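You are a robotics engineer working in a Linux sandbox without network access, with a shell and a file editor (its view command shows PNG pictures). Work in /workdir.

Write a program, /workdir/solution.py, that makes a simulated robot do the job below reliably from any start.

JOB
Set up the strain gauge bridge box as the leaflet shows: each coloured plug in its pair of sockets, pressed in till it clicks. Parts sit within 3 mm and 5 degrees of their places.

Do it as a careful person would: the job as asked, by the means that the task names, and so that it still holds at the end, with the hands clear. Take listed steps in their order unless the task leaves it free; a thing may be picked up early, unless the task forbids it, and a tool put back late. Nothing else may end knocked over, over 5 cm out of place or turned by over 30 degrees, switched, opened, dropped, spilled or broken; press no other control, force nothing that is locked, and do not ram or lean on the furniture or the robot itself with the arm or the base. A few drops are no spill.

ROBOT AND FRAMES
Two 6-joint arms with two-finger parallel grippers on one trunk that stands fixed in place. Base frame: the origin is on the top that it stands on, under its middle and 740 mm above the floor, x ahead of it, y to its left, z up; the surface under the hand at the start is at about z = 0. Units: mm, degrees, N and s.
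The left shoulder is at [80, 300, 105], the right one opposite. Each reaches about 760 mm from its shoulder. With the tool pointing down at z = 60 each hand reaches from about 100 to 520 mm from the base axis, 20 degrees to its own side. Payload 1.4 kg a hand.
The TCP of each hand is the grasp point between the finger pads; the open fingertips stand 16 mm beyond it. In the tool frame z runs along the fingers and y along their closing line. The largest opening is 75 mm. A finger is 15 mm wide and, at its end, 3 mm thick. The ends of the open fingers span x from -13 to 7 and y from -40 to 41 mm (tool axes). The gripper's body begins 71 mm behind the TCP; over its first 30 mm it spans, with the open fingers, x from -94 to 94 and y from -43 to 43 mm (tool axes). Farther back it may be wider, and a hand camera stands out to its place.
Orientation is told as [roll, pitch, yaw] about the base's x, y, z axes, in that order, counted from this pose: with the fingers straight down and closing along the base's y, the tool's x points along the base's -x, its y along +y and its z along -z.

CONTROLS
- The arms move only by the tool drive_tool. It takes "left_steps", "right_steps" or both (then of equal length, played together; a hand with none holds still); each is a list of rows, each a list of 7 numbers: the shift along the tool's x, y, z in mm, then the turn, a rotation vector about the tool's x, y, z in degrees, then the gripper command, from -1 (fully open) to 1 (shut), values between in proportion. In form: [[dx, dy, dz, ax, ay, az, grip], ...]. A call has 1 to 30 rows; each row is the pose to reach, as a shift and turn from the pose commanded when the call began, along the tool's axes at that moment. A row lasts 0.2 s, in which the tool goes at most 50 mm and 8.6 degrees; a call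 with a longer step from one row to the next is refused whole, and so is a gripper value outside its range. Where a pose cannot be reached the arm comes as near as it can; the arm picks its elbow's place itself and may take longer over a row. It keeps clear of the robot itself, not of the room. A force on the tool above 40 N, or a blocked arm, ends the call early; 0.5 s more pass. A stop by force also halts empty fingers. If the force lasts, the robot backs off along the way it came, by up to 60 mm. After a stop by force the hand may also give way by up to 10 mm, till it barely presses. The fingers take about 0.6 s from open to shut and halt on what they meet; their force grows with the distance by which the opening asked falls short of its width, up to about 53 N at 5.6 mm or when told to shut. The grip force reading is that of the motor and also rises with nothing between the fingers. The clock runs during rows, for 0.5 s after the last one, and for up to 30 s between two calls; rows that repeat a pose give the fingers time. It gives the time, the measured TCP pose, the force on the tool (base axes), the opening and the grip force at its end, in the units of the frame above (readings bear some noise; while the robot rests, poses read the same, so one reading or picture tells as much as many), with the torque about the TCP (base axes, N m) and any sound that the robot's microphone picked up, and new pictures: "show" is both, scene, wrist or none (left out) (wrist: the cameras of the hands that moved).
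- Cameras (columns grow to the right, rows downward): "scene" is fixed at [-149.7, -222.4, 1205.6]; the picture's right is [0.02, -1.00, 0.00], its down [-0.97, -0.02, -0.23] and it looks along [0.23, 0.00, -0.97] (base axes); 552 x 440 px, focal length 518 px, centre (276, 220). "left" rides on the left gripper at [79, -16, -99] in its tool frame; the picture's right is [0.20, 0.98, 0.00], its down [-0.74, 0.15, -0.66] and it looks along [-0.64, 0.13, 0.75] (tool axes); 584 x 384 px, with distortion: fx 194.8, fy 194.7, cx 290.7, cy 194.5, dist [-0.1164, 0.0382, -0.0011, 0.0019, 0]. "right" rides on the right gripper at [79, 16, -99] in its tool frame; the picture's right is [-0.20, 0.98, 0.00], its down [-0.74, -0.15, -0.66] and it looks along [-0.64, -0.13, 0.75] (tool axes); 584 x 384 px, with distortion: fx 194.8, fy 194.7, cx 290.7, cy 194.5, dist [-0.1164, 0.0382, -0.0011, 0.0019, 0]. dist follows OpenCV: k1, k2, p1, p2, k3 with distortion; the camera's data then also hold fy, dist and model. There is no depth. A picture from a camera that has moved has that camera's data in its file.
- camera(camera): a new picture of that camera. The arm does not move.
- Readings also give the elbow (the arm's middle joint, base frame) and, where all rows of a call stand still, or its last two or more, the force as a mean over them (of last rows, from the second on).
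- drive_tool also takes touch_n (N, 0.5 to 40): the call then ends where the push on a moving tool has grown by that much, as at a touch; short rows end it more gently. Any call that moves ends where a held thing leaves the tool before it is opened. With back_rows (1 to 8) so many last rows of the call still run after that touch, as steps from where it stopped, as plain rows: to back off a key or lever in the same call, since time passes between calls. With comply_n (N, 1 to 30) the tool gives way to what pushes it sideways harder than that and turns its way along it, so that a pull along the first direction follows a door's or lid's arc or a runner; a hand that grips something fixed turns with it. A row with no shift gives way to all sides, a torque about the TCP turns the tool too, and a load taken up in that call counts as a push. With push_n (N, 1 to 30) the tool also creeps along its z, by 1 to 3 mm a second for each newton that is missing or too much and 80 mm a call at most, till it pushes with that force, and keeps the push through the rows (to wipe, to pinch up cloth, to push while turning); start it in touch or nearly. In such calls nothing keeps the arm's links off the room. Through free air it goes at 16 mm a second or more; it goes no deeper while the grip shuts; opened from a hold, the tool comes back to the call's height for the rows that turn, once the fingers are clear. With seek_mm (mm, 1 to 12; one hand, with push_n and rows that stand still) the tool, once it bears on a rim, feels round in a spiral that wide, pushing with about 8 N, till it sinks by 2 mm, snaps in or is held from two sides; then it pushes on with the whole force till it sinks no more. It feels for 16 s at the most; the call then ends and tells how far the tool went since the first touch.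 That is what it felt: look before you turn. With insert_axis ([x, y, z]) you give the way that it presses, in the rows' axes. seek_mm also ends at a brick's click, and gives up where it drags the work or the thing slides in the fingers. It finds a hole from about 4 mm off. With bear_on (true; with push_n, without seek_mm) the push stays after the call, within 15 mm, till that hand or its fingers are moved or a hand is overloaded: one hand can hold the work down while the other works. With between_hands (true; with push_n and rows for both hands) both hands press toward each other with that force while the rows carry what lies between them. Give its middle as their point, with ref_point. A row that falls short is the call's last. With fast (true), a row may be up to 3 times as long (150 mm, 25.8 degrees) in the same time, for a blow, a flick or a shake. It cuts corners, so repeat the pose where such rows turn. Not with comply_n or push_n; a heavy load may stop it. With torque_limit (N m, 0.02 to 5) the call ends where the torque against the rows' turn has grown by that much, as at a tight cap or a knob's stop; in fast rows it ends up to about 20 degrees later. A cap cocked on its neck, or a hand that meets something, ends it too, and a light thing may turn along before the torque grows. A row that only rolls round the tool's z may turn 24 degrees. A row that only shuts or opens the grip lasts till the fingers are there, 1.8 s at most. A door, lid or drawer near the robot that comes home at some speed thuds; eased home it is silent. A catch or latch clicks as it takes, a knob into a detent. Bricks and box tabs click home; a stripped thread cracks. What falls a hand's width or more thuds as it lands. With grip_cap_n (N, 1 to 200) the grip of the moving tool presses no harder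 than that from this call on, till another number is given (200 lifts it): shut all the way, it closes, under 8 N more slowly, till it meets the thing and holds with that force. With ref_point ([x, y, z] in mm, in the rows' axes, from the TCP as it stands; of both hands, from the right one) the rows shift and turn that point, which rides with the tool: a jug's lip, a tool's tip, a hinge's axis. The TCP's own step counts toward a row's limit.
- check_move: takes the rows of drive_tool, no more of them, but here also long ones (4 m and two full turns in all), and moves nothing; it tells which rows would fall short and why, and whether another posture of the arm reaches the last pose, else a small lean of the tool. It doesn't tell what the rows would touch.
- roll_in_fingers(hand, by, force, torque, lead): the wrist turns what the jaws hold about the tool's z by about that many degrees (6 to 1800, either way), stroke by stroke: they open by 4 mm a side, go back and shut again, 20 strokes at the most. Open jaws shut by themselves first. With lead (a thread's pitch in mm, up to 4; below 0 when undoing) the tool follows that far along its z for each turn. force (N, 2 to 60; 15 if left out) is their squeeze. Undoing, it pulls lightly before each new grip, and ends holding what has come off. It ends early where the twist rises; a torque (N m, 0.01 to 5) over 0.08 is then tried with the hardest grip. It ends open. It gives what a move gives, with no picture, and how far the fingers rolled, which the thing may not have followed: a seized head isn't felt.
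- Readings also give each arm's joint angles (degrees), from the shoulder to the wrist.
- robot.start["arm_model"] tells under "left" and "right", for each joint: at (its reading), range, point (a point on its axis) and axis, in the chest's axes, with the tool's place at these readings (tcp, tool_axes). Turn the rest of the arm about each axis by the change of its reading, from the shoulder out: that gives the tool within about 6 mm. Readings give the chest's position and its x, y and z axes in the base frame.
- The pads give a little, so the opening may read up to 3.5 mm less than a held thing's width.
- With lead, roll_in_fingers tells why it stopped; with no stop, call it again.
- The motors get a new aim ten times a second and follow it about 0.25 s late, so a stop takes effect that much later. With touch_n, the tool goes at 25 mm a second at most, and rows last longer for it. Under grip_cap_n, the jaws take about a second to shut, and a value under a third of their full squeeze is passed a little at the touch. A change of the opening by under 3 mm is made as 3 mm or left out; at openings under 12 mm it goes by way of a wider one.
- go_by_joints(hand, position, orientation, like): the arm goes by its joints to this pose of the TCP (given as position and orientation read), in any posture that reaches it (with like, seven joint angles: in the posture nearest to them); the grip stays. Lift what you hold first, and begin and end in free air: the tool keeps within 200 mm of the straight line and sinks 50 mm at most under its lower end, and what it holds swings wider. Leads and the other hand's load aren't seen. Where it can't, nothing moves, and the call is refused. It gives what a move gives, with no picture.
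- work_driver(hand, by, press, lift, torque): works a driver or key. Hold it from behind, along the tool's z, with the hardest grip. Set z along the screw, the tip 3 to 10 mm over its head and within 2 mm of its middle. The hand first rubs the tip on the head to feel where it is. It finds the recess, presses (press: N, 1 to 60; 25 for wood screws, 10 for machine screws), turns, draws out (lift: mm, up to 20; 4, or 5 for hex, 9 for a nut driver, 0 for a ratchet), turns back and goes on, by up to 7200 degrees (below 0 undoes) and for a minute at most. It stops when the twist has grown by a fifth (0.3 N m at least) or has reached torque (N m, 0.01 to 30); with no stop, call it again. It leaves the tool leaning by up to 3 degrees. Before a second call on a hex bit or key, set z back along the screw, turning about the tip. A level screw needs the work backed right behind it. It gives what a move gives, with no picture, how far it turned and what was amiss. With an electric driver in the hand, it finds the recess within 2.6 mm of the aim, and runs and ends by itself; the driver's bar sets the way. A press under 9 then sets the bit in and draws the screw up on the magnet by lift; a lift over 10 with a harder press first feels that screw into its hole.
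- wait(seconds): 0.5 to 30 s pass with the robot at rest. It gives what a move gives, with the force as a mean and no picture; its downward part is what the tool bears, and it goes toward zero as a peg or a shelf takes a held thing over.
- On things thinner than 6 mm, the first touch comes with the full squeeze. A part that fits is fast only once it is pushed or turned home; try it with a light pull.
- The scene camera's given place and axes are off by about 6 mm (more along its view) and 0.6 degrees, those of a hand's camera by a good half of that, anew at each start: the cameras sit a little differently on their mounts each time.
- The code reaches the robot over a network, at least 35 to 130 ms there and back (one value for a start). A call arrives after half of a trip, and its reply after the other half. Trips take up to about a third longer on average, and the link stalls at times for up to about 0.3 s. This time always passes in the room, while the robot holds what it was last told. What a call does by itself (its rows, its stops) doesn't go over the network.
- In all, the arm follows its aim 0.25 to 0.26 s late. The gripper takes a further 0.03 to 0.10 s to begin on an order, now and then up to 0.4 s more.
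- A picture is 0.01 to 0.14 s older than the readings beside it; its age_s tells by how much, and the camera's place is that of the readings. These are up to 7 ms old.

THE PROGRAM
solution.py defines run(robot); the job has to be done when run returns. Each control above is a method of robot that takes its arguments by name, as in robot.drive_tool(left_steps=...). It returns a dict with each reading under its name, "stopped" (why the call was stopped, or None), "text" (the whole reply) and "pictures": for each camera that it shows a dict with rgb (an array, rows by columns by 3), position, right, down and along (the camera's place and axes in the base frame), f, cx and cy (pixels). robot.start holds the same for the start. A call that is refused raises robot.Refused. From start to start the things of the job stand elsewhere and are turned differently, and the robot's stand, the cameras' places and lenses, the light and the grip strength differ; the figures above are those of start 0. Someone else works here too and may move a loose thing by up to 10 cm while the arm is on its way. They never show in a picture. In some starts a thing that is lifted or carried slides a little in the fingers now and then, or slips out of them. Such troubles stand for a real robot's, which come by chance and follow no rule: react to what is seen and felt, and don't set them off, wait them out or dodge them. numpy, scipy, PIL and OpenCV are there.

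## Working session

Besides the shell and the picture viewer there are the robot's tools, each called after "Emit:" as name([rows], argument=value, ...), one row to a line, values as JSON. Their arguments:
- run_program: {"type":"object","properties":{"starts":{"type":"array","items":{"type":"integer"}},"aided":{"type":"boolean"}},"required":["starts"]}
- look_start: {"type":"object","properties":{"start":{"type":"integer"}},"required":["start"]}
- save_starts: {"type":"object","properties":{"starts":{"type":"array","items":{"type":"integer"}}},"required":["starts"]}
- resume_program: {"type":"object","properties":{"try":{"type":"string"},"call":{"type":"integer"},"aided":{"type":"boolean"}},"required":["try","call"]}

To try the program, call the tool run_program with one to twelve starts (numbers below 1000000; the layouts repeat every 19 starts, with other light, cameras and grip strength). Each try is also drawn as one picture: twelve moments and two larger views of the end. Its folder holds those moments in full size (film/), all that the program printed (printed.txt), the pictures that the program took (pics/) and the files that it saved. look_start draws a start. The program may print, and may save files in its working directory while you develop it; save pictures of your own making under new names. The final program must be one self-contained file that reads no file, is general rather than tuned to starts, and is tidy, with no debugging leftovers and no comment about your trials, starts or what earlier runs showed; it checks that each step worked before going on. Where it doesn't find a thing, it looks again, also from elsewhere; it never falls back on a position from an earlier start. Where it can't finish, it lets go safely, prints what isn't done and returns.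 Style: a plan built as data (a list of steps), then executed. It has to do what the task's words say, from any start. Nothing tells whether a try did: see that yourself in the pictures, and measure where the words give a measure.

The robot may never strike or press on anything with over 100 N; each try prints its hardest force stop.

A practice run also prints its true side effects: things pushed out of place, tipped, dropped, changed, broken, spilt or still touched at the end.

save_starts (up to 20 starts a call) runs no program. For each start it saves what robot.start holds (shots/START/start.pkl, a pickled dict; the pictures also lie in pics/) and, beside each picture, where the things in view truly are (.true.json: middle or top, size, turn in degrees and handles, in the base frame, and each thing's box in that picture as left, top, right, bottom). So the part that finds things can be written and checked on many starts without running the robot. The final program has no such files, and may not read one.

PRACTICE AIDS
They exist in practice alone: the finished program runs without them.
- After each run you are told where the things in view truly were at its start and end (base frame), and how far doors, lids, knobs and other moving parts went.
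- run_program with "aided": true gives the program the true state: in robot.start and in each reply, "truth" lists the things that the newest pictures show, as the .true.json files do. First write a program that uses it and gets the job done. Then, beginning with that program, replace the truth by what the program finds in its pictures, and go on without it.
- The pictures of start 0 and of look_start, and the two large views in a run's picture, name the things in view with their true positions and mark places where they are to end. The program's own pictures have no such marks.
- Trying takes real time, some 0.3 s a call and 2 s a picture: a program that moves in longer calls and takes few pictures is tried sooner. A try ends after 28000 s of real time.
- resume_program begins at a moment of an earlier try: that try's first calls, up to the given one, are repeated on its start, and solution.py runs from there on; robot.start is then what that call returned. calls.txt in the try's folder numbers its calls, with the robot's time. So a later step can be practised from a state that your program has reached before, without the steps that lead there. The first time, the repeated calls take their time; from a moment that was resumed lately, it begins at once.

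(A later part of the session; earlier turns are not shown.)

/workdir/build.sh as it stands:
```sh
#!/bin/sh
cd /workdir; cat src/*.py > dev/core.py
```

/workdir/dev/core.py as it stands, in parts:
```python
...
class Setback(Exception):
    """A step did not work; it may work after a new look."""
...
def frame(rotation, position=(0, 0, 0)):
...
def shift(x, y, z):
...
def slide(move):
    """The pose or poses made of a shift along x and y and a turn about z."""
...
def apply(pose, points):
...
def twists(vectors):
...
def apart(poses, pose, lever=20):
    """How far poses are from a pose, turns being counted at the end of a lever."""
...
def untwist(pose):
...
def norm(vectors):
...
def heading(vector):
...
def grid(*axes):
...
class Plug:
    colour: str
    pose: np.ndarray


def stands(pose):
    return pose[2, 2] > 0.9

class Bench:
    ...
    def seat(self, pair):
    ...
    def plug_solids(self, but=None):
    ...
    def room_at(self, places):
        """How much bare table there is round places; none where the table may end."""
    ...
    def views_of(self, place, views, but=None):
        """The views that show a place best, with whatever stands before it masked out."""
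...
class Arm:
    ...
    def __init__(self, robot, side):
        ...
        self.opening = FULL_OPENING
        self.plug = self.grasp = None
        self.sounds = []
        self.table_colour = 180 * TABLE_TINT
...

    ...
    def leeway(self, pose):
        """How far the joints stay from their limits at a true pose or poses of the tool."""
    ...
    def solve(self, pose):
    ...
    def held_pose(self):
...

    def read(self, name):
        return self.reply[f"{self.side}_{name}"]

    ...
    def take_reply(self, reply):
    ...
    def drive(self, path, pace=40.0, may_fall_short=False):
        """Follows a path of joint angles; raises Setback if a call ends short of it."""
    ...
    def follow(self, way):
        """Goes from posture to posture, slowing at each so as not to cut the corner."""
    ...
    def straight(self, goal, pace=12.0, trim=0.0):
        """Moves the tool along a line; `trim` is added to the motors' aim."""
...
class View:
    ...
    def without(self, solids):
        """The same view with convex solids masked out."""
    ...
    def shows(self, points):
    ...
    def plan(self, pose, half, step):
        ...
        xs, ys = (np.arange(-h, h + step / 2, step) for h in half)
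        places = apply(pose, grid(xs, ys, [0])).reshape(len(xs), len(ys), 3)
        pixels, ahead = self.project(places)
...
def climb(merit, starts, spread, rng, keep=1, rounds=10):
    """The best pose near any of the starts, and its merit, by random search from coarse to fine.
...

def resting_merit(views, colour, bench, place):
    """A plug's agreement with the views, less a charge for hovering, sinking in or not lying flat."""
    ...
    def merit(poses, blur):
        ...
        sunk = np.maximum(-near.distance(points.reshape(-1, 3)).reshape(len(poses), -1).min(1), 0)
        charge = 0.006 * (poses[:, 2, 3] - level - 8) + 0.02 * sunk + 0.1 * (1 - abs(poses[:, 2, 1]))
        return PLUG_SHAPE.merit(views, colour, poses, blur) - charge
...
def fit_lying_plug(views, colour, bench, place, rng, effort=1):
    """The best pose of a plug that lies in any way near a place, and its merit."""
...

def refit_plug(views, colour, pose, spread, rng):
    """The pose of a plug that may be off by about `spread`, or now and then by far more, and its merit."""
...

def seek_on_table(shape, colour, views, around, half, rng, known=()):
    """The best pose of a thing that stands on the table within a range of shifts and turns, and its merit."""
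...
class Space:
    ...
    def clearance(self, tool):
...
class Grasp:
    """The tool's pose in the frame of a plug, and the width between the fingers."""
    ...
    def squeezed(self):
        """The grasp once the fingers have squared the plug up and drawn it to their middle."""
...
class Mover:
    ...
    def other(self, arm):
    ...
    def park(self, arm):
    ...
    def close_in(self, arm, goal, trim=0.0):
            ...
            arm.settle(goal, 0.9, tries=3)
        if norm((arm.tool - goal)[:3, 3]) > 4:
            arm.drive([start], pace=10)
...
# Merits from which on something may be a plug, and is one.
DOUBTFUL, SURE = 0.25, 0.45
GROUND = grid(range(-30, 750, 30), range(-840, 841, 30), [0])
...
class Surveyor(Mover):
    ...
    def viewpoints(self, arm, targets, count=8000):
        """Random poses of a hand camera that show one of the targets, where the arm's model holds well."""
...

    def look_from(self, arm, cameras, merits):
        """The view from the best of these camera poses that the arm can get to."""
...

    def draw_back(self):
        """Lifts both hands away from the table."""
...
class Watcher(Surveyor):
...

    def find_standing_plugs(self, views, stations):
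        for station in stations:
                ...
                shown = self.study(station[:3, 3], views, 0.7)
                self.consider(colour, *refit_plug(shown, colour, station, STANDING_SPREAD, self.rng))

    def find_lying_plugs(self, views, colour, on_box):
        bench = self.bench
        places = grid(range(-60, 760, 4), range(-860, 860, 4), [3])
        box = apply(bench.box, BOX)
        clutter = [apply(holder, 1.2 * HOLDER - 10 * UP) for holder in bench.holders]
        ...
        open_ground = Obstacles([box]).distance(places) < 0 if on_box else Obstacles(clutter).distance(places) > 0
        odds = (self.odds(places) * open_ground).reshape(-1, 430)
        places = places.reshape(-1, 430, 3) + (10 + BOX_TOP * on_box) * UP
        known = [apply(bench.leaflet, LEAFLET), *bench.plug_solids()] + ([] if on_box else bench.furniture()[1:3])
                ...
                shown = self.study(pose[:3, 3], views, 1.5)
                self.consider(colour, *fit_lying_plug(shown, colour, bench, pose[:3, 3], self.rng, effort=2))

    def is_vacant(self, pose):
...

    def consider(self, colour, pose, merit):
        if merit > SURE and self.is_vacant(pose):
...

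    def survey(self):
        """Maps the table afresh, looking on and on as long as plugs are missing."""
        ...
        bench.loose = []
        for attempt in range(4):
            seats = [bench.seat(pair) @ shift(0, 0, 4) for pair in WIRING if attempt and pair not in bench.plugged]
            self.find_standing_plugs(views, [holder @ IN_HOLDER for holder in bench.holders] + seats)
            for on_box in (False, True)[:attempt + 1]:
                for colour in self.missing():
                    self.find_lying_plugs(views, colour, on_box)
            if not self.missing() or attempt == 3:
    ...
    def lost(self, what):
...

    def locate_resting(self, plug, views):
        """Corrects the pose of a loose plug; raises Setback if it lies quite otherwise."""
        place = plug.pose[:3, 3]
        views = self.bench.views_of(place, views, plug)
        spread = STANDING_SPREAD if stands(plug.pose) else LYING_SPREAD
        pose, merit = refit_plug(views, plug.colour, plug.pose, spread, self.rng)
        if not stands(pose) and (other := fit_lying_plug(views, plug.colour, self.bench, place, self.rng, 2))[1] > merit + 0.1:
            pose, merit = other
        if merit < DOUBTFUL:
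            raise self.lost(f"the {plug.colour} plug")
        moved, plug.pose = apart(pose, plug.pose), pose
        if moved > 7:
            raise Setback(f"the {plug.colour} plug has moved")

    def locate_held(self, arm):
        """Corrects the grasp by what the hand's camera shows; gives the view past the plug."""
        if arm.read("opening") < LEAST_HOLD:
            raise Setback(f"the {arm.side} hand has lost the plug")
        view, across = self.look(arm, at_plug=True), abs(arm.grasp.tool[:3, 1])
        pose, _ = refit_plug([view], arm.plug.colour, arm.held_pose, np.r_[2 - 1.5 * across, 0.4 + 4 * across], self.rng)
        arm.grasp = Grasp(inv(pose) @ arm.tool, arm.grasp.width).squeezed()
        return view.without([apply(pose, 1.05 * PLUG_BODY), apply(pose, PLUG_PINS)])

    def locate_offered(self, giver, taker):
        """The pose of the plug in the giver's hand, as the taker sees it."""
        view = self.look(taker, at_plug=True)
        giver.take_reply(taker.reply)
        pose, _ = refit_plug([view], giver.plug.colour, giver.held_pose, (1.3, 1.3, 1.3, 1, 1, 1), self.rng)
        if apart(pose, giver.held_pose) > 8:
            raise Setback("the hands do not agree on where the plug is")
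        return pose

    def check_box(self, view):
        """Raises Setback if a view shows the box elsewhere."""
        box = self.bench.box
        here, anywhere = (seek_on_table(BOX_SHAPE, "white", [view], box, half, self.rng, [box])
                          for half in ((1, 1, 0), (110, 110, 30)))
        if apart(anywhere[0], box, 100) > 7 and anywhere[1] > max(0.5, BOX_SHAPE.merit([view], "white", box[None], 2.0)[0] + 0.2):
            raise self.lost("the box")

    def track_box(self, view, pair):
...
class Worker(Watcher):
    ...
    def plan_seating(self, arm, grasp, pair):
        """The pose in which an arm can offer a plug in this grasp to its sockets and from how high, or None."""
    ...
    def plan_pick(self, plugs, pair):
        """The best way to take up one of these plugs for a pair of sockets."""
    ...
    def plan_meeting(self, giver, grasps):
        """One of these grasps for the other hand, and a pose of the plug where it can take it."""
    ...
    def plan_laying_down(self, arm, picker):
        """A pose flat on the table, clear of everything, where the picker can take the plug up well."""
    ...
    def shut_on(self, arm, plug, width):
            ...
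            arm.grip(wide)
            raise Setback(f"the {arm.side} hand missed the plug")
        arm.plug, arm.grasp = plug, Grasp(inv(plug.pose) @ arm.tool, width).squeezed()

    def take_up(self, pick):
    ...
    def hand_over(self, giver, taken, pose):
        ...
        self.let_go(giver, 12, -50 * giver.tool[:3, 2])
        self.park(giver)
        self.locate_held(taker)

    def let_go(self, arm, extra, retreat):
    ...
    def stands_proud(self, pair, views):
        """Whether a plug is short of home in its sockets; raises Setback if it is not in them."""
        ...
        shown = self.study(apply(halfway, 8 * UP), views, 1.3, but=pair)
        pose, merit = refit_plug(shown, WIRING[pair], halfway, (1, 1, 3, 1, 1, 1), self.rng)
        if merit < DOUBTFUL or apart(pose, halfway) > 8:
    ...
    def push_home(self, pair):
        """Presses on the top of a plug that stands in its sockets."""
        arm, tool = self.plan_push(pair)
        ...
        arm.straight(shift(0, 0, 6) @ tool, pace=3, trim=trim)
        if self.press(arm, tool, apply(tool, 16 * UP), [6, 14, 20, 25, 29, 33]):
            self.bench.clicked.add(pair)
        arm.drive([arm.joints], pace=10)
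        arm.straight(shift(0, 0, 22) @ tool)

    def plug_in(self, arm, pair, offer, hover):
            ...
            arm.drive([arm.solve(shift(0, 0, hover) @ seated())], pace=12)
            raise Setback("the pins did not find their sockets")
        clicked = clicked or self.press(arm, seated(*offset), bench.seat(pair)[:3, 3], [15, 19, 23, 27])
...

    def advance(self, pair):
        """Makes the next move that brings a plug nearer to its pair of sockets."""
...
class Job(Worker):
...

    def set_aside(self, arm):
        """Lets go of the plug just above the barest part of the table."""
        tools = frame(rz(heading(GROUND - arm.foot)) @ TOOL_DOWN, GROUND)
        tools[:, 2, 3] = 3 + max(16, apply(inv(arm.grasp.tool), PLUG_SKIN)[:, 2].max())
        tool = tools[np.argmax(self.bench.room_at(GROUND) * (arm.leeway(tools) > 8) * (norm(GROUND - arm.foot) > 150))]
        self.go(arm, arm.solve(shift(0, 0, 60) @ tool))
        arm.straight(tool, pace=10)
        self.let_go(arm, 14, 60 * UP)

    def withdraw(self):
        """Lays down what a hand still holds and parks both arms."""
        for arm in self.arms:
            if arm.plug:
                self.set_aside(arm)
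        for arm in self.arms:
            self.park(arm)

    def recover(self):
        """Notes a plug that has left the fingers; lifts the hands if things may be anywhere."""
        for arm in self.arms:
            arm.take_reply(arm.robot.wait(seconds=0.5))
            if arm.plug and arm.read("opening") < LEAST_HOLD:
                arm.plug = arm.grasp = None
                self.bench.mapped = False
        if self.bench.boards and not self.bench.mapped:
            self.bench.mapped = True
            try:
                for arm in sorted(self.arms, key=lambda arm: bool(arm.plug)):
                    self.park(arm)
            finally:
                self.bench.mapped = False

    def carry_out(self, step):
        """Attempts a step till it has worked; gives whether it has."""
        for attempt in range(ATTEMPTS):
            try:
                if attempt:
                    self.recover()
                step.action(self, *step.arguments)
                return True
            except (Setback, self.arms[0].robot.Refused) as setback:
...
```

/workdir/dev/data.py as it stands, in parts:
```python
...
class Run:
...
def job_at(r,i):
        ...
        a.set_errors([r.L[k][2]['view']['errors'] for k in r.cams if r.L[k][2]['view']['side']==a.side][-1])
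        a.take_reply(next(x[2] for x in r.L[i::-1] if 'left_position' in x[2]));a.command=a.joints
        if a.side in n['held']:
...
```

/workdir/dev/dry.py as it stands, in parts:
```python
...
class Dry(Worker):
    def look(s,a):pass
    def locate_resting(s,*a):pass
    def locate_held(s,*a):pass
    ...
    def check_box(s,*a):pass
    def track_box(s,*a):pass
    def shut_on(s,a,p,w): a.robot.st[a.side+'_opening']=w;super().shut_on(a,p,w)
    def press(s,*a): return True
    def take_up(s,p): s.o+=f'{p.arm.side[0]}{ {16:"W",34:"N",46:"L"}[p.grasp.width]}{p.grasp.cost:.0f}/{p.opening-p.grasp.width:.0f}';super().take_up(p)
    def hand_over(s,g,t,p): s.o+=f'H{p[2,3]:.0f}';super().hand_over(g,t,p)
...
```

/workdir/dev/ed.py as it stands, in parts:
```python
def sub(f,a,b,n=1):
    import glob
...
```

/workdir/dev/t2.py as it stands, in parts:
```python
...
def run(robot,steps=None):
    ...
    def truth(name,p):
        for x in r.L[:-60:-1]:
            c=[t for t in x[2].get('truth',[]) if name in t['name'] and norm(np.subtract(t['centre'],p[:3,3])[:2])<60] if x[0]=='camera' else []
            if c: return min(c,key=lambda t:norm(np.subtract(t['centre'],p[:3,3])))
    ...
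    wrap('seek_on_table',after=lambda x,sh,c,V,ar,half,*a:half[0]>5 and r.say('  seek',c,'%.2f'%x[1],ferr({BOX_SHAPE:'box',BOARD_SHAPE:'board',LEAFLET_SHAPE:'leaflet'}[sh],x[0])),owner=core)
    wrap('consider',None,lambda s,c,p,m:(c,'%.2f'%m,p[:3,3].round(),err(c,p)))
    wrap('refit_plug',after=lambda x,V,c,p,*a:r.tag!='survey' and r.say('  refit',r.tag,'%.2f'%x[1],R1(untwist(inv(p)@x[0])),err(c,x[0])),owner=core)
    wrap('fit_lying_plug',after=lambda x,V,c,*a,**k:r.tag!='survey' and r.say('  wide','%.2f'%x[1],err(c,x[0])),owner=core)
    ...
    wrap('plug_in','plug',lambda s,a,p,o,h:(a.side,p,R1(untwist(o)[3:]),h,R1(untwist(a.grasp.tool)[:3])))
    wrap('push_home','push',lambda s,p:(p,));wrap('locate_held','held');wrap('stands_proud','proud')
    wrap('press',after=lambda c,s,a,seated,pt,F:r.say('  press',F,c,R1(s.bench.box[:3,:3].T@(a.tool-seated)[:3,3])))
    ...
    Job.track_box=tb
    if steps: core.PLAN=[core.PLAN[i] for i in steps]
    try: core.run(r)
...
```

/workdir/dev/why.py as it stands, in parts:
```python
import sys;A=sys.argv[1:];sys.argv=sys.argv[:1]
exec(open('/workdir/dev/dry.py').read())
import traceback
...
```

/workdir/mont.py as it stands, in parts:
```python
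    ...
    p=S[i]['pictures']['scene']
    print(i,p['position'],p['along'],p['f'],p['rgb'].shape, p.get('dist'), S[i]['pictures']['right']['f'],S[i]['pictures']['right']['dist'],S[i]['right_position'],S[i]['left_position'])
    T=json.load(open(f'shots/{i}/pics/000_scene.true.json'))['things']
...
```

```bash
cd /workdir; cat > /tmp/e1.py <<'E'
from ed import *
sub('g_','charge = 0.006 * (poses[:, 2, 3] - level - 8) + 0.02 * sunk + 0.1 * (1 - abs(poses[:, 2, 1]))',
 'charge = 0.012 * (poses[:, 2, 3] - level - 8) + 0.035 * sunk + 0.1 * (1 - abs(poses[:, 2, 1]))')
cut('g_','def refit_plug','def seek_on_table','''def refit_plug(agreement, pose, spread, rng):
    """The pose of a plug that may be off by about `spread`, or now and then by far more, and its merit."""
    def merit(poses, blur):
        off = inv(pose) @ poses
        moves = np.c_[off[:, :3, 3], Rotation.from_matrix(off[:, :3, :3]).as_rotvec(degrees=True)] / spread
        return agreement(poses, blur) - 0.12 * np.log1p((moves ** 2).sum(1) / 6)

    starts = pose @ twists(rng.normal(size=(500, 6)) * spread * np.linspace(0, 3, 500)[:, None])
    return climb(merit, starts, 0.7 * np.array(spread), rng, keep=3)


''')
sub('g_','def resting_merit','''def seen_merit(views, colour):
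    return functools.partial(PLUG_SHAPE.merit, views, colour)


def resting_merit''')
sub('j_','DOUBTFUL, SURE = 0.25, 0.45','DOUBTFUL, SURE = 0.3, 0.57')
cut('j_','    def look_from','    def draw_back','''    def look_from(self, arm, cameras, merits, at_plug=False):
        """The view from the best of these camera poses that the arm can get to."""
        if not at_plug:
            self.park(self.other(arm))
        space = self.space(arm, FULL_OPENING, arm.grasp, other_tool=self.other(arm).tool)
        for camera in cameras[np.argsort(-merits)]:
            tool = camera @ inv(arm.mount)
            if space.clearance(tool) > 30 and (way := self.way(arm, arm.solve(tool))):
                arm.opening = 0 if arm.plug else 15
                arm.follow(way)
                return self.look(arm, at_plug)
        raise Setback(f"the {arm.side} camera cannot get a view")

''')
sub('j_','def find_standing_plugs(self, views, stations):','def find_standing_plugs(self, views, stations, least):')
sub('j_','self.consider(colour, *refit_plug(shown, colour, station, STANDING_SPREAD, self.rng))',
 'self.consider(Plug(colour, *refit_plug(seen_merit(shown, colour), station, STANDING_SPREAD, self.rng)), least)')
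sub('j_','def find_lying_plugs(self, views, colour, on_box):','def find_lying_plugs(self, views, colour, on_box, least):')
sub('j_','''        places = grid(range(-60, 760, 4), range(-860, 860, 4), [3])
''','''        xs, ys = range(-60, 760, 4), range(-860, 860, 4)
        places = grid(xs, ys, [3])
''')
sub('j_','.reshape(-1, 430)','.reshape(len(xs), len(ys))');sub('j_','.reshape(-1, 430, 3)','.reshape(len(xs), len(ys), 3)')
sub('j_','self.consider(colour, *fit_lying_plug(shown, colour, bench, pose[:3, 3], self.rng, effort=2))',
 'self.consider(Plug(colour, *fit_lying_plug(shown, colour, bench, pose[:3, 3], self.rng, 2)), least)')
cut('j_','    def consider','    def survey','''    def consider(self, plug, least):
        if plug.merit > least and self.is_vacant(plug.pose):
            self.bench.loose.append(plug)

''')
sub('j_','''        for attempt in range(4):
''','''        for attempt, least in enumerate(np.linspace(SURE, 0.45, 4)):
''')
sub('j_','for holder in bench.holders] + seats)','for holder in bench.holders] + seats, SURE)')
sub('j_','def find_standing_plugs(self, views, stations, least):','def find_standing_plugs(self, views, stations):')
sub('j_','for holder in bench.holders] + seats, SURE)','for holder in bench.holders] + seats)')
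sub('j_','STANDING_SPREAD, self.rng)), least)','STANDING_SPREAD, self.rng)), SURE)')
sub('j_','self.find_lying_plugs(views, colour, on_box)','self.find_lying_plugs(views, colour, on_box, least)')
sub('b_','''    pose: np.ndarray


def stands''','''    pose: np.ndarray
    merit: float = 1.0


def stands''')
cut('j_','    def locate_resting','    def track_box','''    def locate_resting(self, plug, views):
        """Corrects the pose of a loose plug; raises Setback if it lies quite otherwise."""
        bench, place = self.bench, plug.pose[:3, 3]
        views = bench.views_of(place, views, plug)
        if stands(plug.pose):
            pose, merit = refit_plug(seen_merit(views, plug.colour), plug.pose, STANDING_SPREAD, self.rng)
        else:
            pose, merit = refit_plug(resting_merit(views, plug.colour, bench, place), plug.pose, LYING_SPREAD, self.rng)
            if merit < 0.9 and (other := fit_lying_plug(views, plug.colour, bench, place, self.rng, 2))[1] > merit + 0.2:
                pose, merit = other
        if merit < 0.5 * plug.merit:
            raise self.lost(f"the {plug.colour} plug")
        moved, plug.pose = apart(pose, plug.pose), pose
        if moved > 7:
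            raise Setback(f"the {plug.colour} plug has moved")

    def fit_grasp(self, arm, views, slack):
        """The grasp that the views show; the plug may have slid by about `slack` since it was last measured."""
        free = 1 - abs(arm.grasp.tool[:3, 1])
        pose, _ = refit_plug(seen_merit(views, arm.plug.colour), arm.tool @ inv(arm.measured_grasp.tool),
                             np.r_[0.7 + slack * free, 0.5 + 2 * slack * (1 - free)], self.rng)
        return Grasp(inv(pose) @ arm.tool, arm.grasp.width).squeezed()

    def locate_held(self, arm):
        """Checks and trims the grasp by what the hand's camera shows; gives the view past the plug."""
        if arm.read("opening") < LEAST_HOLD:
            raise Setback(f"the {arm.side} hand has lost the plug")
        view = self.look(arm, at_plug=True)
        arm.grasp = self.fit_grasp(arm, [view], 0.6)
        if apart(inv(arm.grasp.tool), inv(arm.measured_grasp.tool)) > 4.5:
            raise arm.slid()
        return view.without([apply(arm.held_pose, solid) for solid in (1.05 * PLUG_BODY, PLUG_PINS)])

    def measure_grasp(self, arm, side_view, slack):
        """Finds how the plug sits in the fingers from the hand's own view and one by the other hand."""
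        arm.grasp = arm.measured_grasp = self.fit_grasp(arm, [side_view, self.look(arm, at_plug=True)], slack)
        arm.in_doubt = False

    def inspect_held(self, arm):
        """Shows the plug in a hand to the other hand's camera."""
        viewer = self.other(arm)
        self.go(arm, arm.solve(frame(TOOL_DOWN, (250, 50 * arm.sign, 150))))
        place = arm.held_pose[:3, 3]
        cameras = self.viewpoints(viewer, [place], 40000)
        rays = cameras[:, :3, 3] - place
        merits = abs(rays @ arm.tool[:3, 1]) / np.maximum(norm(rays), 130) ** 2
        self.measure_grasp(arm, self.look_from(viewer, cameras, merits, at_plug=True), 5)

    def locate_offered(self, giver, taker):
        """The pose of the plug in the giver's hand, as the taker sees it."""
        view = self.look(taker, at_plug=True)
        giver.take_reply(taker.reply)
        pose, _ = refit_plug(seen_merit([view], giver.plug.colour), giver.held_pose, (1.8, 1.8, 1.8, 1, 1, 1), self.rng)
        if apart(pose, giver.held_pose) > 8:
            raise giver.slid()
        return pose

    def check_box(self, view):
        """Raises Setback if a view shows the box elsewhere."""
        view, box = view.without(self.bench.plug_solids()), self.bench.box

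        def clearness(poses):
            rim = apply(poses[0], BOX_SHAPE.points[:BOX_SHAPE.edge_count])
            return BOX_SHAPE.merit([view], "white", poses).max() * min(1, 3 * view.shows(rim).mean())

        here = clearness(box @ slide(grid(range(-4, 5), range(-4, 5), (-1, 0, 1))))
        found = seek_on_table(BOX_SHAPE, "white", [view], box, (110, 110, 30), self.rng, [box])[0]
        if apart(found, box, 100) > 7 and clearness(found[None]) > max(0.95, here + 0.15):
            raise self.lost("the box")

''')
sub('c_','''        self.plug = self.grasp = None
''','''        self.plug = self.grasp = self.measured_grasp = None
        self.in_doubt = False
''')
sub('c_','''    def read(self, name):''','''    def slid(self):
        self.in_doubt = True
        return Setback("the plug may have slid in the fingers")

    def read(self, name):''')
sub('i_','''        if norm((arm.tool - goal)[:3, 3]) > 4:''','''        if norm((arm.tool - goal)[:3, 3]) > 5.5:''')
sub('k_','''            raise Setback(f"the {arm.side} hand missed the plug")
        arm.plug, arm.grasp = plug, Grasp(inv(plug.pose) @ arm.tool, width).squeezed()
''','''            raise self.other(arm).slid() if self.other(arm).plug else self.lost(f"the {plug.colour} plug")
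        arm.plug, arm.in_doubt = plug, False
        arm.grasp = arm.measured_grasp = Grasp(inv(plug.pose) @ arm.tool, width).squeezed()
''')
sub('k_','''        self.park(giver)
        self.locate_held(taker)
''','''        self.measure_grasp(taker, self.look(giver, at_plug=True), 1.3)
''')
sub('k_','''            raise Setback("the pins did not find their sockets")''','''            raise arm.slid()''')
sub('k_','refit_plug(shown, WIRING[pair], halfway, (1, 1, 3, 1, 1, 1), self.rng)','refit_plug(seen_merit(shown, WIRING[pair]), halfway, (1.3, 1.3, 5, 1, 1, 1), self.rng)')
cut('k_','    def advance',None,'''    def set_aside(self, arm):
        """Lets go of the plug just above the barest part of the table."""
        tools = frame(rz(heading(GROUND - arm.foot)) @ TOOL_DOWN, GROUND)
        tools[:, 2, 3] = 3 + max(16, apply(inv(arm.grasp.tool), PLUG_SKIN)[:, 2].max())
        handy = (arm.leeway(tools) > 8) & (norm(GROUND - arm.foot) > 150)
        tool = tools[np.argmax(self.bench.room_at(GROUND) * handy)]
        self.go(arm, arm.solve(shift(0, 0, 60) @ tool))
        arm.straight(tool, pace=10)
        self.let_go(arm, 14, 60 * UP)

    def change_grip(self, arm, pair):
        """Passes the plug to the other hand, or lays it down for the hand that can pass it on best."""
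        picker = max(self.arms, key=lambda arm: norm(arm.foot - self.bench.seat(pair)[:3, 3]))
        tops = (top for top in self.top_grasps
                if (arm is picker or top.cost < 2) and self.plan_seating(self.other(arm), top, pair))
        if meeting := self.plan_meeting(arm, tops):
            self.hand_over(arm, *meeting)
        elif (pose := self.plan_laying_down(arm, picker)) is not None:
            self.lay_down(arm, pose)
        elif meeting := self.plan_meeting(arm, sorted(self.side_grasps, key=lambda grasp: grasp.cost)[:100]):
            self.hand_over(arm, *meeting)
        else:
            self.set_aside(arm)
            raise self.lost("the plug")

    def advance(self, pair):
        """Makes the next move that brings a plug nearer to its pair of sockets."""
        bench, arm = self.bench, next((arm for arm in self.arms if arm.plug), None)
        plugs = [plug for plug in bench.loose if plug.colour == WIRING[pair]]
        if not bench.mapped:
            self.survey()
        elif pair in bench.plugged:
            was_home = not self.stands_proud(pair, [])
            if self.push_home(pair) or was_home:
                bench.clicked.add(pair)
        elif arm is None:
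            if not plugs:
                raise self.lost(f"the {WIRING[pair]} plug")
            self.take_up(self.plan_pick(plugs, pair))
        else:
            self.park(self.other(arm))
            if arm.in_doubt:
                self.inspect_held(arm)
            elif seating := self.plan_seating(arm, arm.grasp, pair):
                self.plug_in(arm, pair, *seating)
            else:
                self.change_grip(arm, pair)


''')
sub('k_','''        if self.press(arm, tool, apply(tool, 16 * UP), [6, 14, 20, 25, 29, 33]):
            self.bench.clicked.add(pair)
        arm.drive([arm.joints], pace=10)
        arm.straight(shift(0, 0, 22) @ tool)
''','''        clicked = self.press(arm, tool, apply(tool, 16 * UP), [6, 14, 20, 25, 29, 33])
        arm.drive([arm.joints], pace=10)
        arm.straight(shift(0, 0, 22) @ tool)
        return clicked
''')
sub('k_','"""Presses on the top of a plug that stands in its sockets."""','"""Presses on the top of a plug that stands in its sockets; gives whether it clicked."""')
cut('l_','    def set_aside','    def withdraw','')
sub('/workdir/dev/t2.py',"lambda s,c,p,m:(c,'%.2f'%m,p[:3,3].round(),err(c,p)))","lambda s,p,l:(p.colour,'%.2f'%p.merit,p.pose[:3,3].round(),err(p.colour,p.pose)))")
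sub('/workdir/dev/t2.py',"lambda x,V,c,p,*a:r.tag!='survey' and r.say('  refit',r.tag,'%.2f'%x[1],R1(untwist(inv(p)@x[0])),err(c,x[0]))","lambda x,V,p,*a:r.tag!='survey' and r.say('  refit',r.tag,'%.2f'%x[1],R1(untwist(inv(p)@x[0])),err('plug',x[0]))")
sub('/workdir/dev/t2.py',"if name in t['name'] and","if name in t['name'] and (name!='plug' or 'board' not in t['name']) and")
sub('/workdir/dev/t2.py',"wrap('locate_held','held');","wrap('locate_held','held');wrap('measure_grasp','meas');wrap('inspect_held','meas',lambda s,a:());")
sub('/workdir/dev/t2.py',"    if steps:","    for s in core.PLAN: s.action=getattr(Job,s.action.__name__)\n    if steps:")
sub('/workdir/dev/dry.py',"    def look(s,a):pass","    def look(s,a,**k):pass\n    def measure_grasp(s,*a):pass")
E
PYTHONPATH=dev python3 /tmp/e1.py; grep -n "slid" src/k_*; ./py dev/dry.py 0 7 17 | cut -c1-330
```

```text
144:            raise self.other(arm).slid() if self.other(arm).plug else self.lost(f"the {plug.colour} plug")
175:            raise Setback("the plug has slid in the fingers")
198:            raise Setback("the plug has slid in the fingers")
257:            raise Setback("the plug has slid in the fingers")
269:            raise arm.slid()
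0 484s cpu15  bla:rW0/16pr blu:rW0/16pr yel:rL9/16_lN0/16H124pr whi:lN3/12H152pr bla:lN1/16H128pr gre:lN1/16H128pr red:rW0/16pr ora:rW0/16pr bla:rN2/16_lN0/16H124pr red:rN0/16_lN0/16H124pr whi:rN0/16_lN0/16H124pr
7 486s cpu17  bla:rW0/16pr blu:rW0/16pr yel:lN0/16H131pr whi:rN1/16_lN0/16H131pr bla:rN1/16_lN0/16H131pr gre:lN1/16_lN0/16H131pr red:rW0/16pr ora:rW0/16pr bla:rN0/12_lN0/16H124pr red:rN0/16_lN0/16H131pr whi:lN3/12_lN0/16H124pr
17 461s cpu10  bla:rN0/16H162pr blu:rW0/16pr yel:rN1/16_lN0/16H131pr whi:lN0/16H131pr bla:rW0/16pr gre:lN2/16H160pr red:rW0/16pr ora:rW1/16pr bla:rN1/16H121pr red:rN1/16_lN0/16H124pr whi:rN0/16_lN0/16H124pr
```

```bash
cd /workdir; cat > /tmp/cb.py <<'E'
from data import *
import re
name=['021_start0','021_start7'][int(sys.argv[1])];r=Run(name);rng=np.random.default_rng(0)
idx=sorted({int(m) for m in re.findall(r'\[(\d+) \d+s\]   seek white',open(f'runs/{name}/trace.txt').read())})
j=Job(r.robot);o=[]
for i in idx:
    x=r.L[i][2]
    if x['tag'] in('survey','') or 'note' not in x: continue
    v=r.view(i).without([apply(p,PLUG_BODY) for c,p in x['note']['held'].values()]);res=''
    for d in (0,25,70):
        j.bench=copy.deepcopy(x['note']['bench']);a=rng.uniform(0,6.28);j.bench.box=j.bench.box@slide([d*np.cos(a),d*np.sin(a),rng.normal()*d/10])
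        try:j.check_box(v);res+='.'
        except Setback:res+='X'
        vis=v.shows(apply(x['note']['box'],BOX_SHAPE.points[:BOX_SHAPE.edge_count])).mean()
        if vis<.1:break
    o.append(f'{vis:.2f}{res}')
print(*sorted(o))
E
cat two; ./two /tmp/cb.py 2>&1 | tail -5
```

```text
#!/bin/sh
cd /workdir; ./py $1 0 $2 $3 > /tmp/o0 2>&1 & sleep 1; ./py $1 1 $2 $3; wait; cat /tmp/o0; python3 dev/mont.py 1 1 v/m0.png v/m1.png
0.00. 0.00. 0.00. 0.00. 0.00. 0.00. 0.00. 0.00. 0.00. 0.15... 0.22.XX 0.23... 0.29... 0.32.XX 0.37... 0.39.XX 0.42.XX 0.46... 0.47.XX 0.47.XX 0.49..X 0.49.XX 0.51.XX 0.53.XX 0.56.XX 0.57.XX 0.59.XX 0.62.XX 0.63... 0.65.XX 0.68.X. 0.68.XX 0.70.X. 0.71.XX 0.72.X. 0.75... 0.81... 0.99.XX 1.00..X
0.00. 0.00. 0.00. 0.00. 0.00. 0.00. 0.00. 0.00. 0.00. 0.00. 0.00. 0.00. 0.00. 0.00. 0.00. 0.00. 0.00. 0.00. 0.00. 0.00. 0.03. 0.03. 0.04. 0.14... 0.15... 0.24... 0.27.X. 0.42... 0.42... 0.44..X 0.46.XX 0.49.XX 0.51..X 0.54.XX 0.56... 0.57.XX 0.58.XX 0.59.XX 0.63..X 0.65... 0.65.XX 0.66.XX 0.70.XX 0.90.XX 0.99.XX 1.00.XX
```

```bash
cd /workdir; cat > dev/moved.py <<'E'
"""things that moved while no hand was near"""
from data import *
for name in sys.argv[1:]:
    r=Run(name);seen=[];t=0
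    for i,x in enumerate(r.L):
        x=x[2];t=x.get('time',t)
        if 'left_position' in x:H=np.array([x['left_position'],x['right_position']])
        for q in x.get('truth',[]) if i==0 or 'view' in x else []:
            if not any(n==q['name'] and norm(np.subtract(c,q['centre']))<8 for n,c in seen):
                if i and norm(H-q['centre']).min()>110:print(name,i,round(t),x['tag'],q['name'],q['centre'],q['yaw'],[c for n,c in seen if n==q['name']][:3])
                seen.append((q['name'],q['centre']))
E
./py dev/moved.py 017_start3 017_start14 019_start{19,20,22,26,28,29,35,36} 021_start0 021_start7 | cut -c1-200 | tail -40
```

```text
019_start26 262 377 pick white gain plug [335.0, -324.0, 57.0] -87.0 [[245.0, -11.0, 14.0], [412.0, -567.0, 14.0], [412.0, -566.0, 60.0]]
019_start26 325 458 pick black link plug [286.0, -157.0, 57.0] 93.0 [[312.0, -46.0, 31.0], [341.0, -401.0, 10.0], [420.0, -69.0, 13.0]]
019_start26 383 520 pick green dummy plug [288.0, -214.0, 57.0] -87.0 [[472.0, 3.0, 8.0], [471.0, 3.0, 59.0], [312.0, -59.0, 131.0]]
019_start26 417 555 pick red shunt plug [291.0, -270.0, 57.0] -87.0 [[157.0, -376.0, 8.0], [317.0, -532.0, 31.0], [317.0, -532.0, 77.0]]
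019_start26 499 649 pick black link plug [244.0, -159.0, 57.0] 93.0 [[312.0, -46.0, 31.0], [341.0, -401.0, 10.0], [420.0, -69.0, 13.0]]
019_start26 501 653 survey red shunt plug [136.0, -425.0, 8.0] -168.0 [[157.0, -376.0, 8.0], [317.0, -532.0, 31.0], [317.0, -532.0, 77.0]]
019_start26 602 781 pick red shunt plug [249.0, -271.0, 57.0] -87.0 [[157.0, -376.0, 8.0], [317.0, -532.0, 31.0], [317.0, -532.0, 77.0]]
019_start28 135 223 pick black link plug [319.0, -71.0, 57.0] 90.0 [[312.0, 54.0, 31.0], [409.0, -260.0, 8.0], [152.0, -12.0, 8.0]]
019_start28 166 260 pick blue dummy plug [319.0, -127.0, 57.0] 90.0 [[312.0, -364.0, 31.0], [311.0, -364.0, 79.0], [320.0, -127.0, 112.0]]
019_start28 214 312 pick yellow shunt plug [319.0, -183.0, 57.0] -90.0 [[203.0, 90.0, 14.0], [203.0, 92.0, 62.0], [333.0, 26.0, 149.0]]
019_start29 171 250 pick black link plug [280.0, -52.0, 57.0] -90.0 [[313.0, 54.0, 31.0], [265.0, -406.0, 14.0], [47.0, 87.0, 8.0]]
019_start29 207 289 pick blue dummy plug [280.0, -108.0, 58.0] 90.0 [[294.0, -361.0, 31.0], [294.0, -362.0, 78.0], [281.0, -107.0, 112.0]]
019_start35 113 199 pick black link plug [281.0, 43.0, 57.0] -83.0 [[312.0, 154.0, 31.0], [201.0, -375.0, 13.0], [495.0, 214.0, 8.0]]
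019_start35 140 228 pick blue dummy plug [288.0, -12.0, 57.0] -83.0 [[312.0, -264.0, 31.0], [311.0, -264.0, 81.0], [290.0, -11.0, 110.0]]
019_start35 220 307 pick yellow shunt plug [295.0, -67.0, 57.0] 97.0 [[570.0, 206.0, 8.0], [566.0, 205.0, 49.0], [124.0, 129.0, 8.0]]
019_start35 270 364 pick white gain plug [302.0, -123.0, 57.0] -83.0 [[394.0, 41.0, 8.0], [313.0, -454.0, 8.0], [312.0, -454.0, 55.0]]
019_start35 320 416 pick black link plug [239.0, 38.0, 57.0] 97.0 [[312.0, 154.0, 31.0], [201.0, -375.0, 13.0], [495.0, 214.0, 8.0]]
019_start35 369 466 pick green dummy plug [246.0, -17.0, 57.0] 97.0 [[37.0, 121.0, 8.0], [34.0, 121.0, 57.0], [280.0, -6.0, 153.0]]
019_start35 434 534 pick red shunt plug [253.0, -72.0, 57.0] 97.0 [[206.0, -234.0, 14.0], [312.0, -336.0, 31.0], [205.0, -234.0, 63.0]]
019_start35 479 592 pick orange gain plug [261.0, -128.0, 57.0] -83.0 [[312.0, 226.0, 31.0], [307.0, 226.0, 79.0], [255.0, -137.0, 109.0]]
019_start35 530 648 pick black link plug [198.0, 33.0, 57.0] 97.0 [[312.0, 154.0, 31.0], [201.0, -375.0, 13.0], [495.0, 214.0, 8.0]]
019_start35 565 687 pick red shunt plug [212.0, -78.0, 57.0] 97.0 [[206.0, -234.0, 14.0], [312.0, -336.0, 31.0], [205.0, -234.0, 63.0]]
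019_start36 184 301 pick black link plug [203.0, -156.0, 56.0] 93.0 [[268.0, 7.0, 31.0], [352.0, -318.0, 8.0], [345.0, -93.0, 8.0]]
019_start36 213 335 pick blue dummy plug [241.0, -202.0, 57.0] -92.0 [[262.0, -414.0, 31.0], [261.0, -414.0, 78.0], [239.0, -211.0, 108.0]]
021_start0 139 292 pick black link plug [246.0, -212.0, 58.0] -80.0 [[262.0, -96.0, 31.0], [52.0, -476.0, 8.0], [331.0, 97.0, 8.0]]
021_start0 171 330 pick blue dummy plug [256.0, -267.0, 57.0] -80.0 [[262.0, -514.0, 31.0], [261.0, -514.0, 81.0], [259.0, -269.0, 109.0]]
021_start0 465 949 pick yellow shunt plug [266.0, -321.0, 57.0] -80.0 [[13.0, -110.0, 8.0], [13.0, -109.0, 57.0], [181.0, 198.0, 57.0]]
021_start0 736 1540 pick white gain plug [276.0, -377.0, 57.0] -80.0 [[369.0, -193.0, 8.0], [82.0, -704.0, 8.0], [81.0, -702.0, 53.0]]
021_start0 781 1596 pick black link plug [204.0, -219.0, 58.0] -80.0 [[262.0, -96.0, 31.0], [52.0, -476.0, 8.0], [331.0, 97.0, 8.0]]
021_start0 1211 2502 pick red shunt plug [225.0, -329.0, 58.0] -79.0 [[255.0, -684.0, 8.0], [262.0, -586.0, 31.0], [261.0, -585.0, 76.0]]
021_start0 1404 2904 pick orange gain plug [235.0, -384.0, 57.0] 100.0 [[262.0, -24.0, 31.0], [260.0, -25.0, 75.0], [237.0, -383.0, 108.0]]
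021_start7 149 287 pick black link plug [328.0, -156.0, 58.0] -87.0 [[312.0, -46.0, 31.0], [341.0, -401.0, 10.0], [420.0, -69.0, 13.0]]
021_start7 181 322 pick blue dummy plug [330.0, -212.0, 57.0] -87.0 [[328.0, -461.0, 31.0], [328.0, -461.0, 79.0], [329.0, -211.0, 111.0]]
021_start7 271 486 pick yellow shunt plug [333.0, -267.0, 58.0] -87.0 [[168.0, 115.0, 8.0], [167.0, 116.0, 56.0], [282.0, -5.0, 146.0]]
021_start7 417 776 pick white gain plug [335.0, -323.0, 57.0] -87.0 [[245.0, -11.0, 14.0], [412.0, -567.0, 14.0], [411.0, -565.0, 57.0]]
021_start7 625 1096 pick green dummy plug [288.0, -213.0, 57.0] -87.0 [[472.0, 3.0, 8.0], [472.0, 3.0, 54.0], [132.0, -12.0, 60.0]]
021_start7 654 1129 pick red shunt plug [291.0, -269.0, 58.0] -87.0 [[157.0, -376.0, 8.0], [317.0, -532.0, 31.0], [318.0, -533.0, 78.0]]
021_start7 839 1475 study black link plug [243.0, -158.0, 61.0] 93.0 [[312.0, -46.0, 31.0], [341.0, -401.0, 10.0], [420.0, -69.0, 13.0]]
021_start7 968 1618 pick red shunt plug [249.0, -271.0, 57.0] -87.0 [[157.0, -376.0, 8.0], [317.0, -532.0, 31.0], [318.0, -533.0, 78.0]]
021_start7 1063 1781 study white gain plug [251.0, -327.0, 58.0] -87.0 [[245.0, -11.0, 14.0], [412.0, -567.0, 14.0], [411.0, -565.0, 57.0]]
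```

```bash
cd /workdir; sed -i "s/if i and norm/if i and q['centre'][2]<45 and norm/" dev/moved.py; ./py dev/moved.py 017_start3 017_start14 019_start{19,20,22,26,28,29,35,36} | cut -c1-200 | tail; ls runs | xargs; sed -i '175s/the plug has slid in the fingers/the grasp is not as planned/;198s/the plug has slid in the fingers/the grasp is not as planned/;257s/the plug has slid in the fingers/the grasp is not as planned/' src/k_*; ./build.sh
```

```text
019_start22 8 10 find red shunt plug [172.0, -321.0, 8.0] 6.0 [[312.0, -536.0, 31.0]]
019_start26 501 653 survey red shunt plug [136.0, -425.0, 8.0] -168.0 [[157.0, -376.0, 8.0], [317.0, -532.0, 31.0], [317.0, -532.0, 77.0]]
002_start1 003_start9 004_start15 004_start4 004_start9 005_start13 005_start16 005_start6 006_start9 007_start14 008_start14 009_start14 010_start14 011_start14 012_start14 013_start14 014_start14 015_start16 015_start7 016_start14 016_start3 017_start14 017_start3 018_start3 019_start19 019_start20 019_start22 019_start26 019_start28 019_start29 019_start35 019_start36 020_start35 021_start0 021_start7
```

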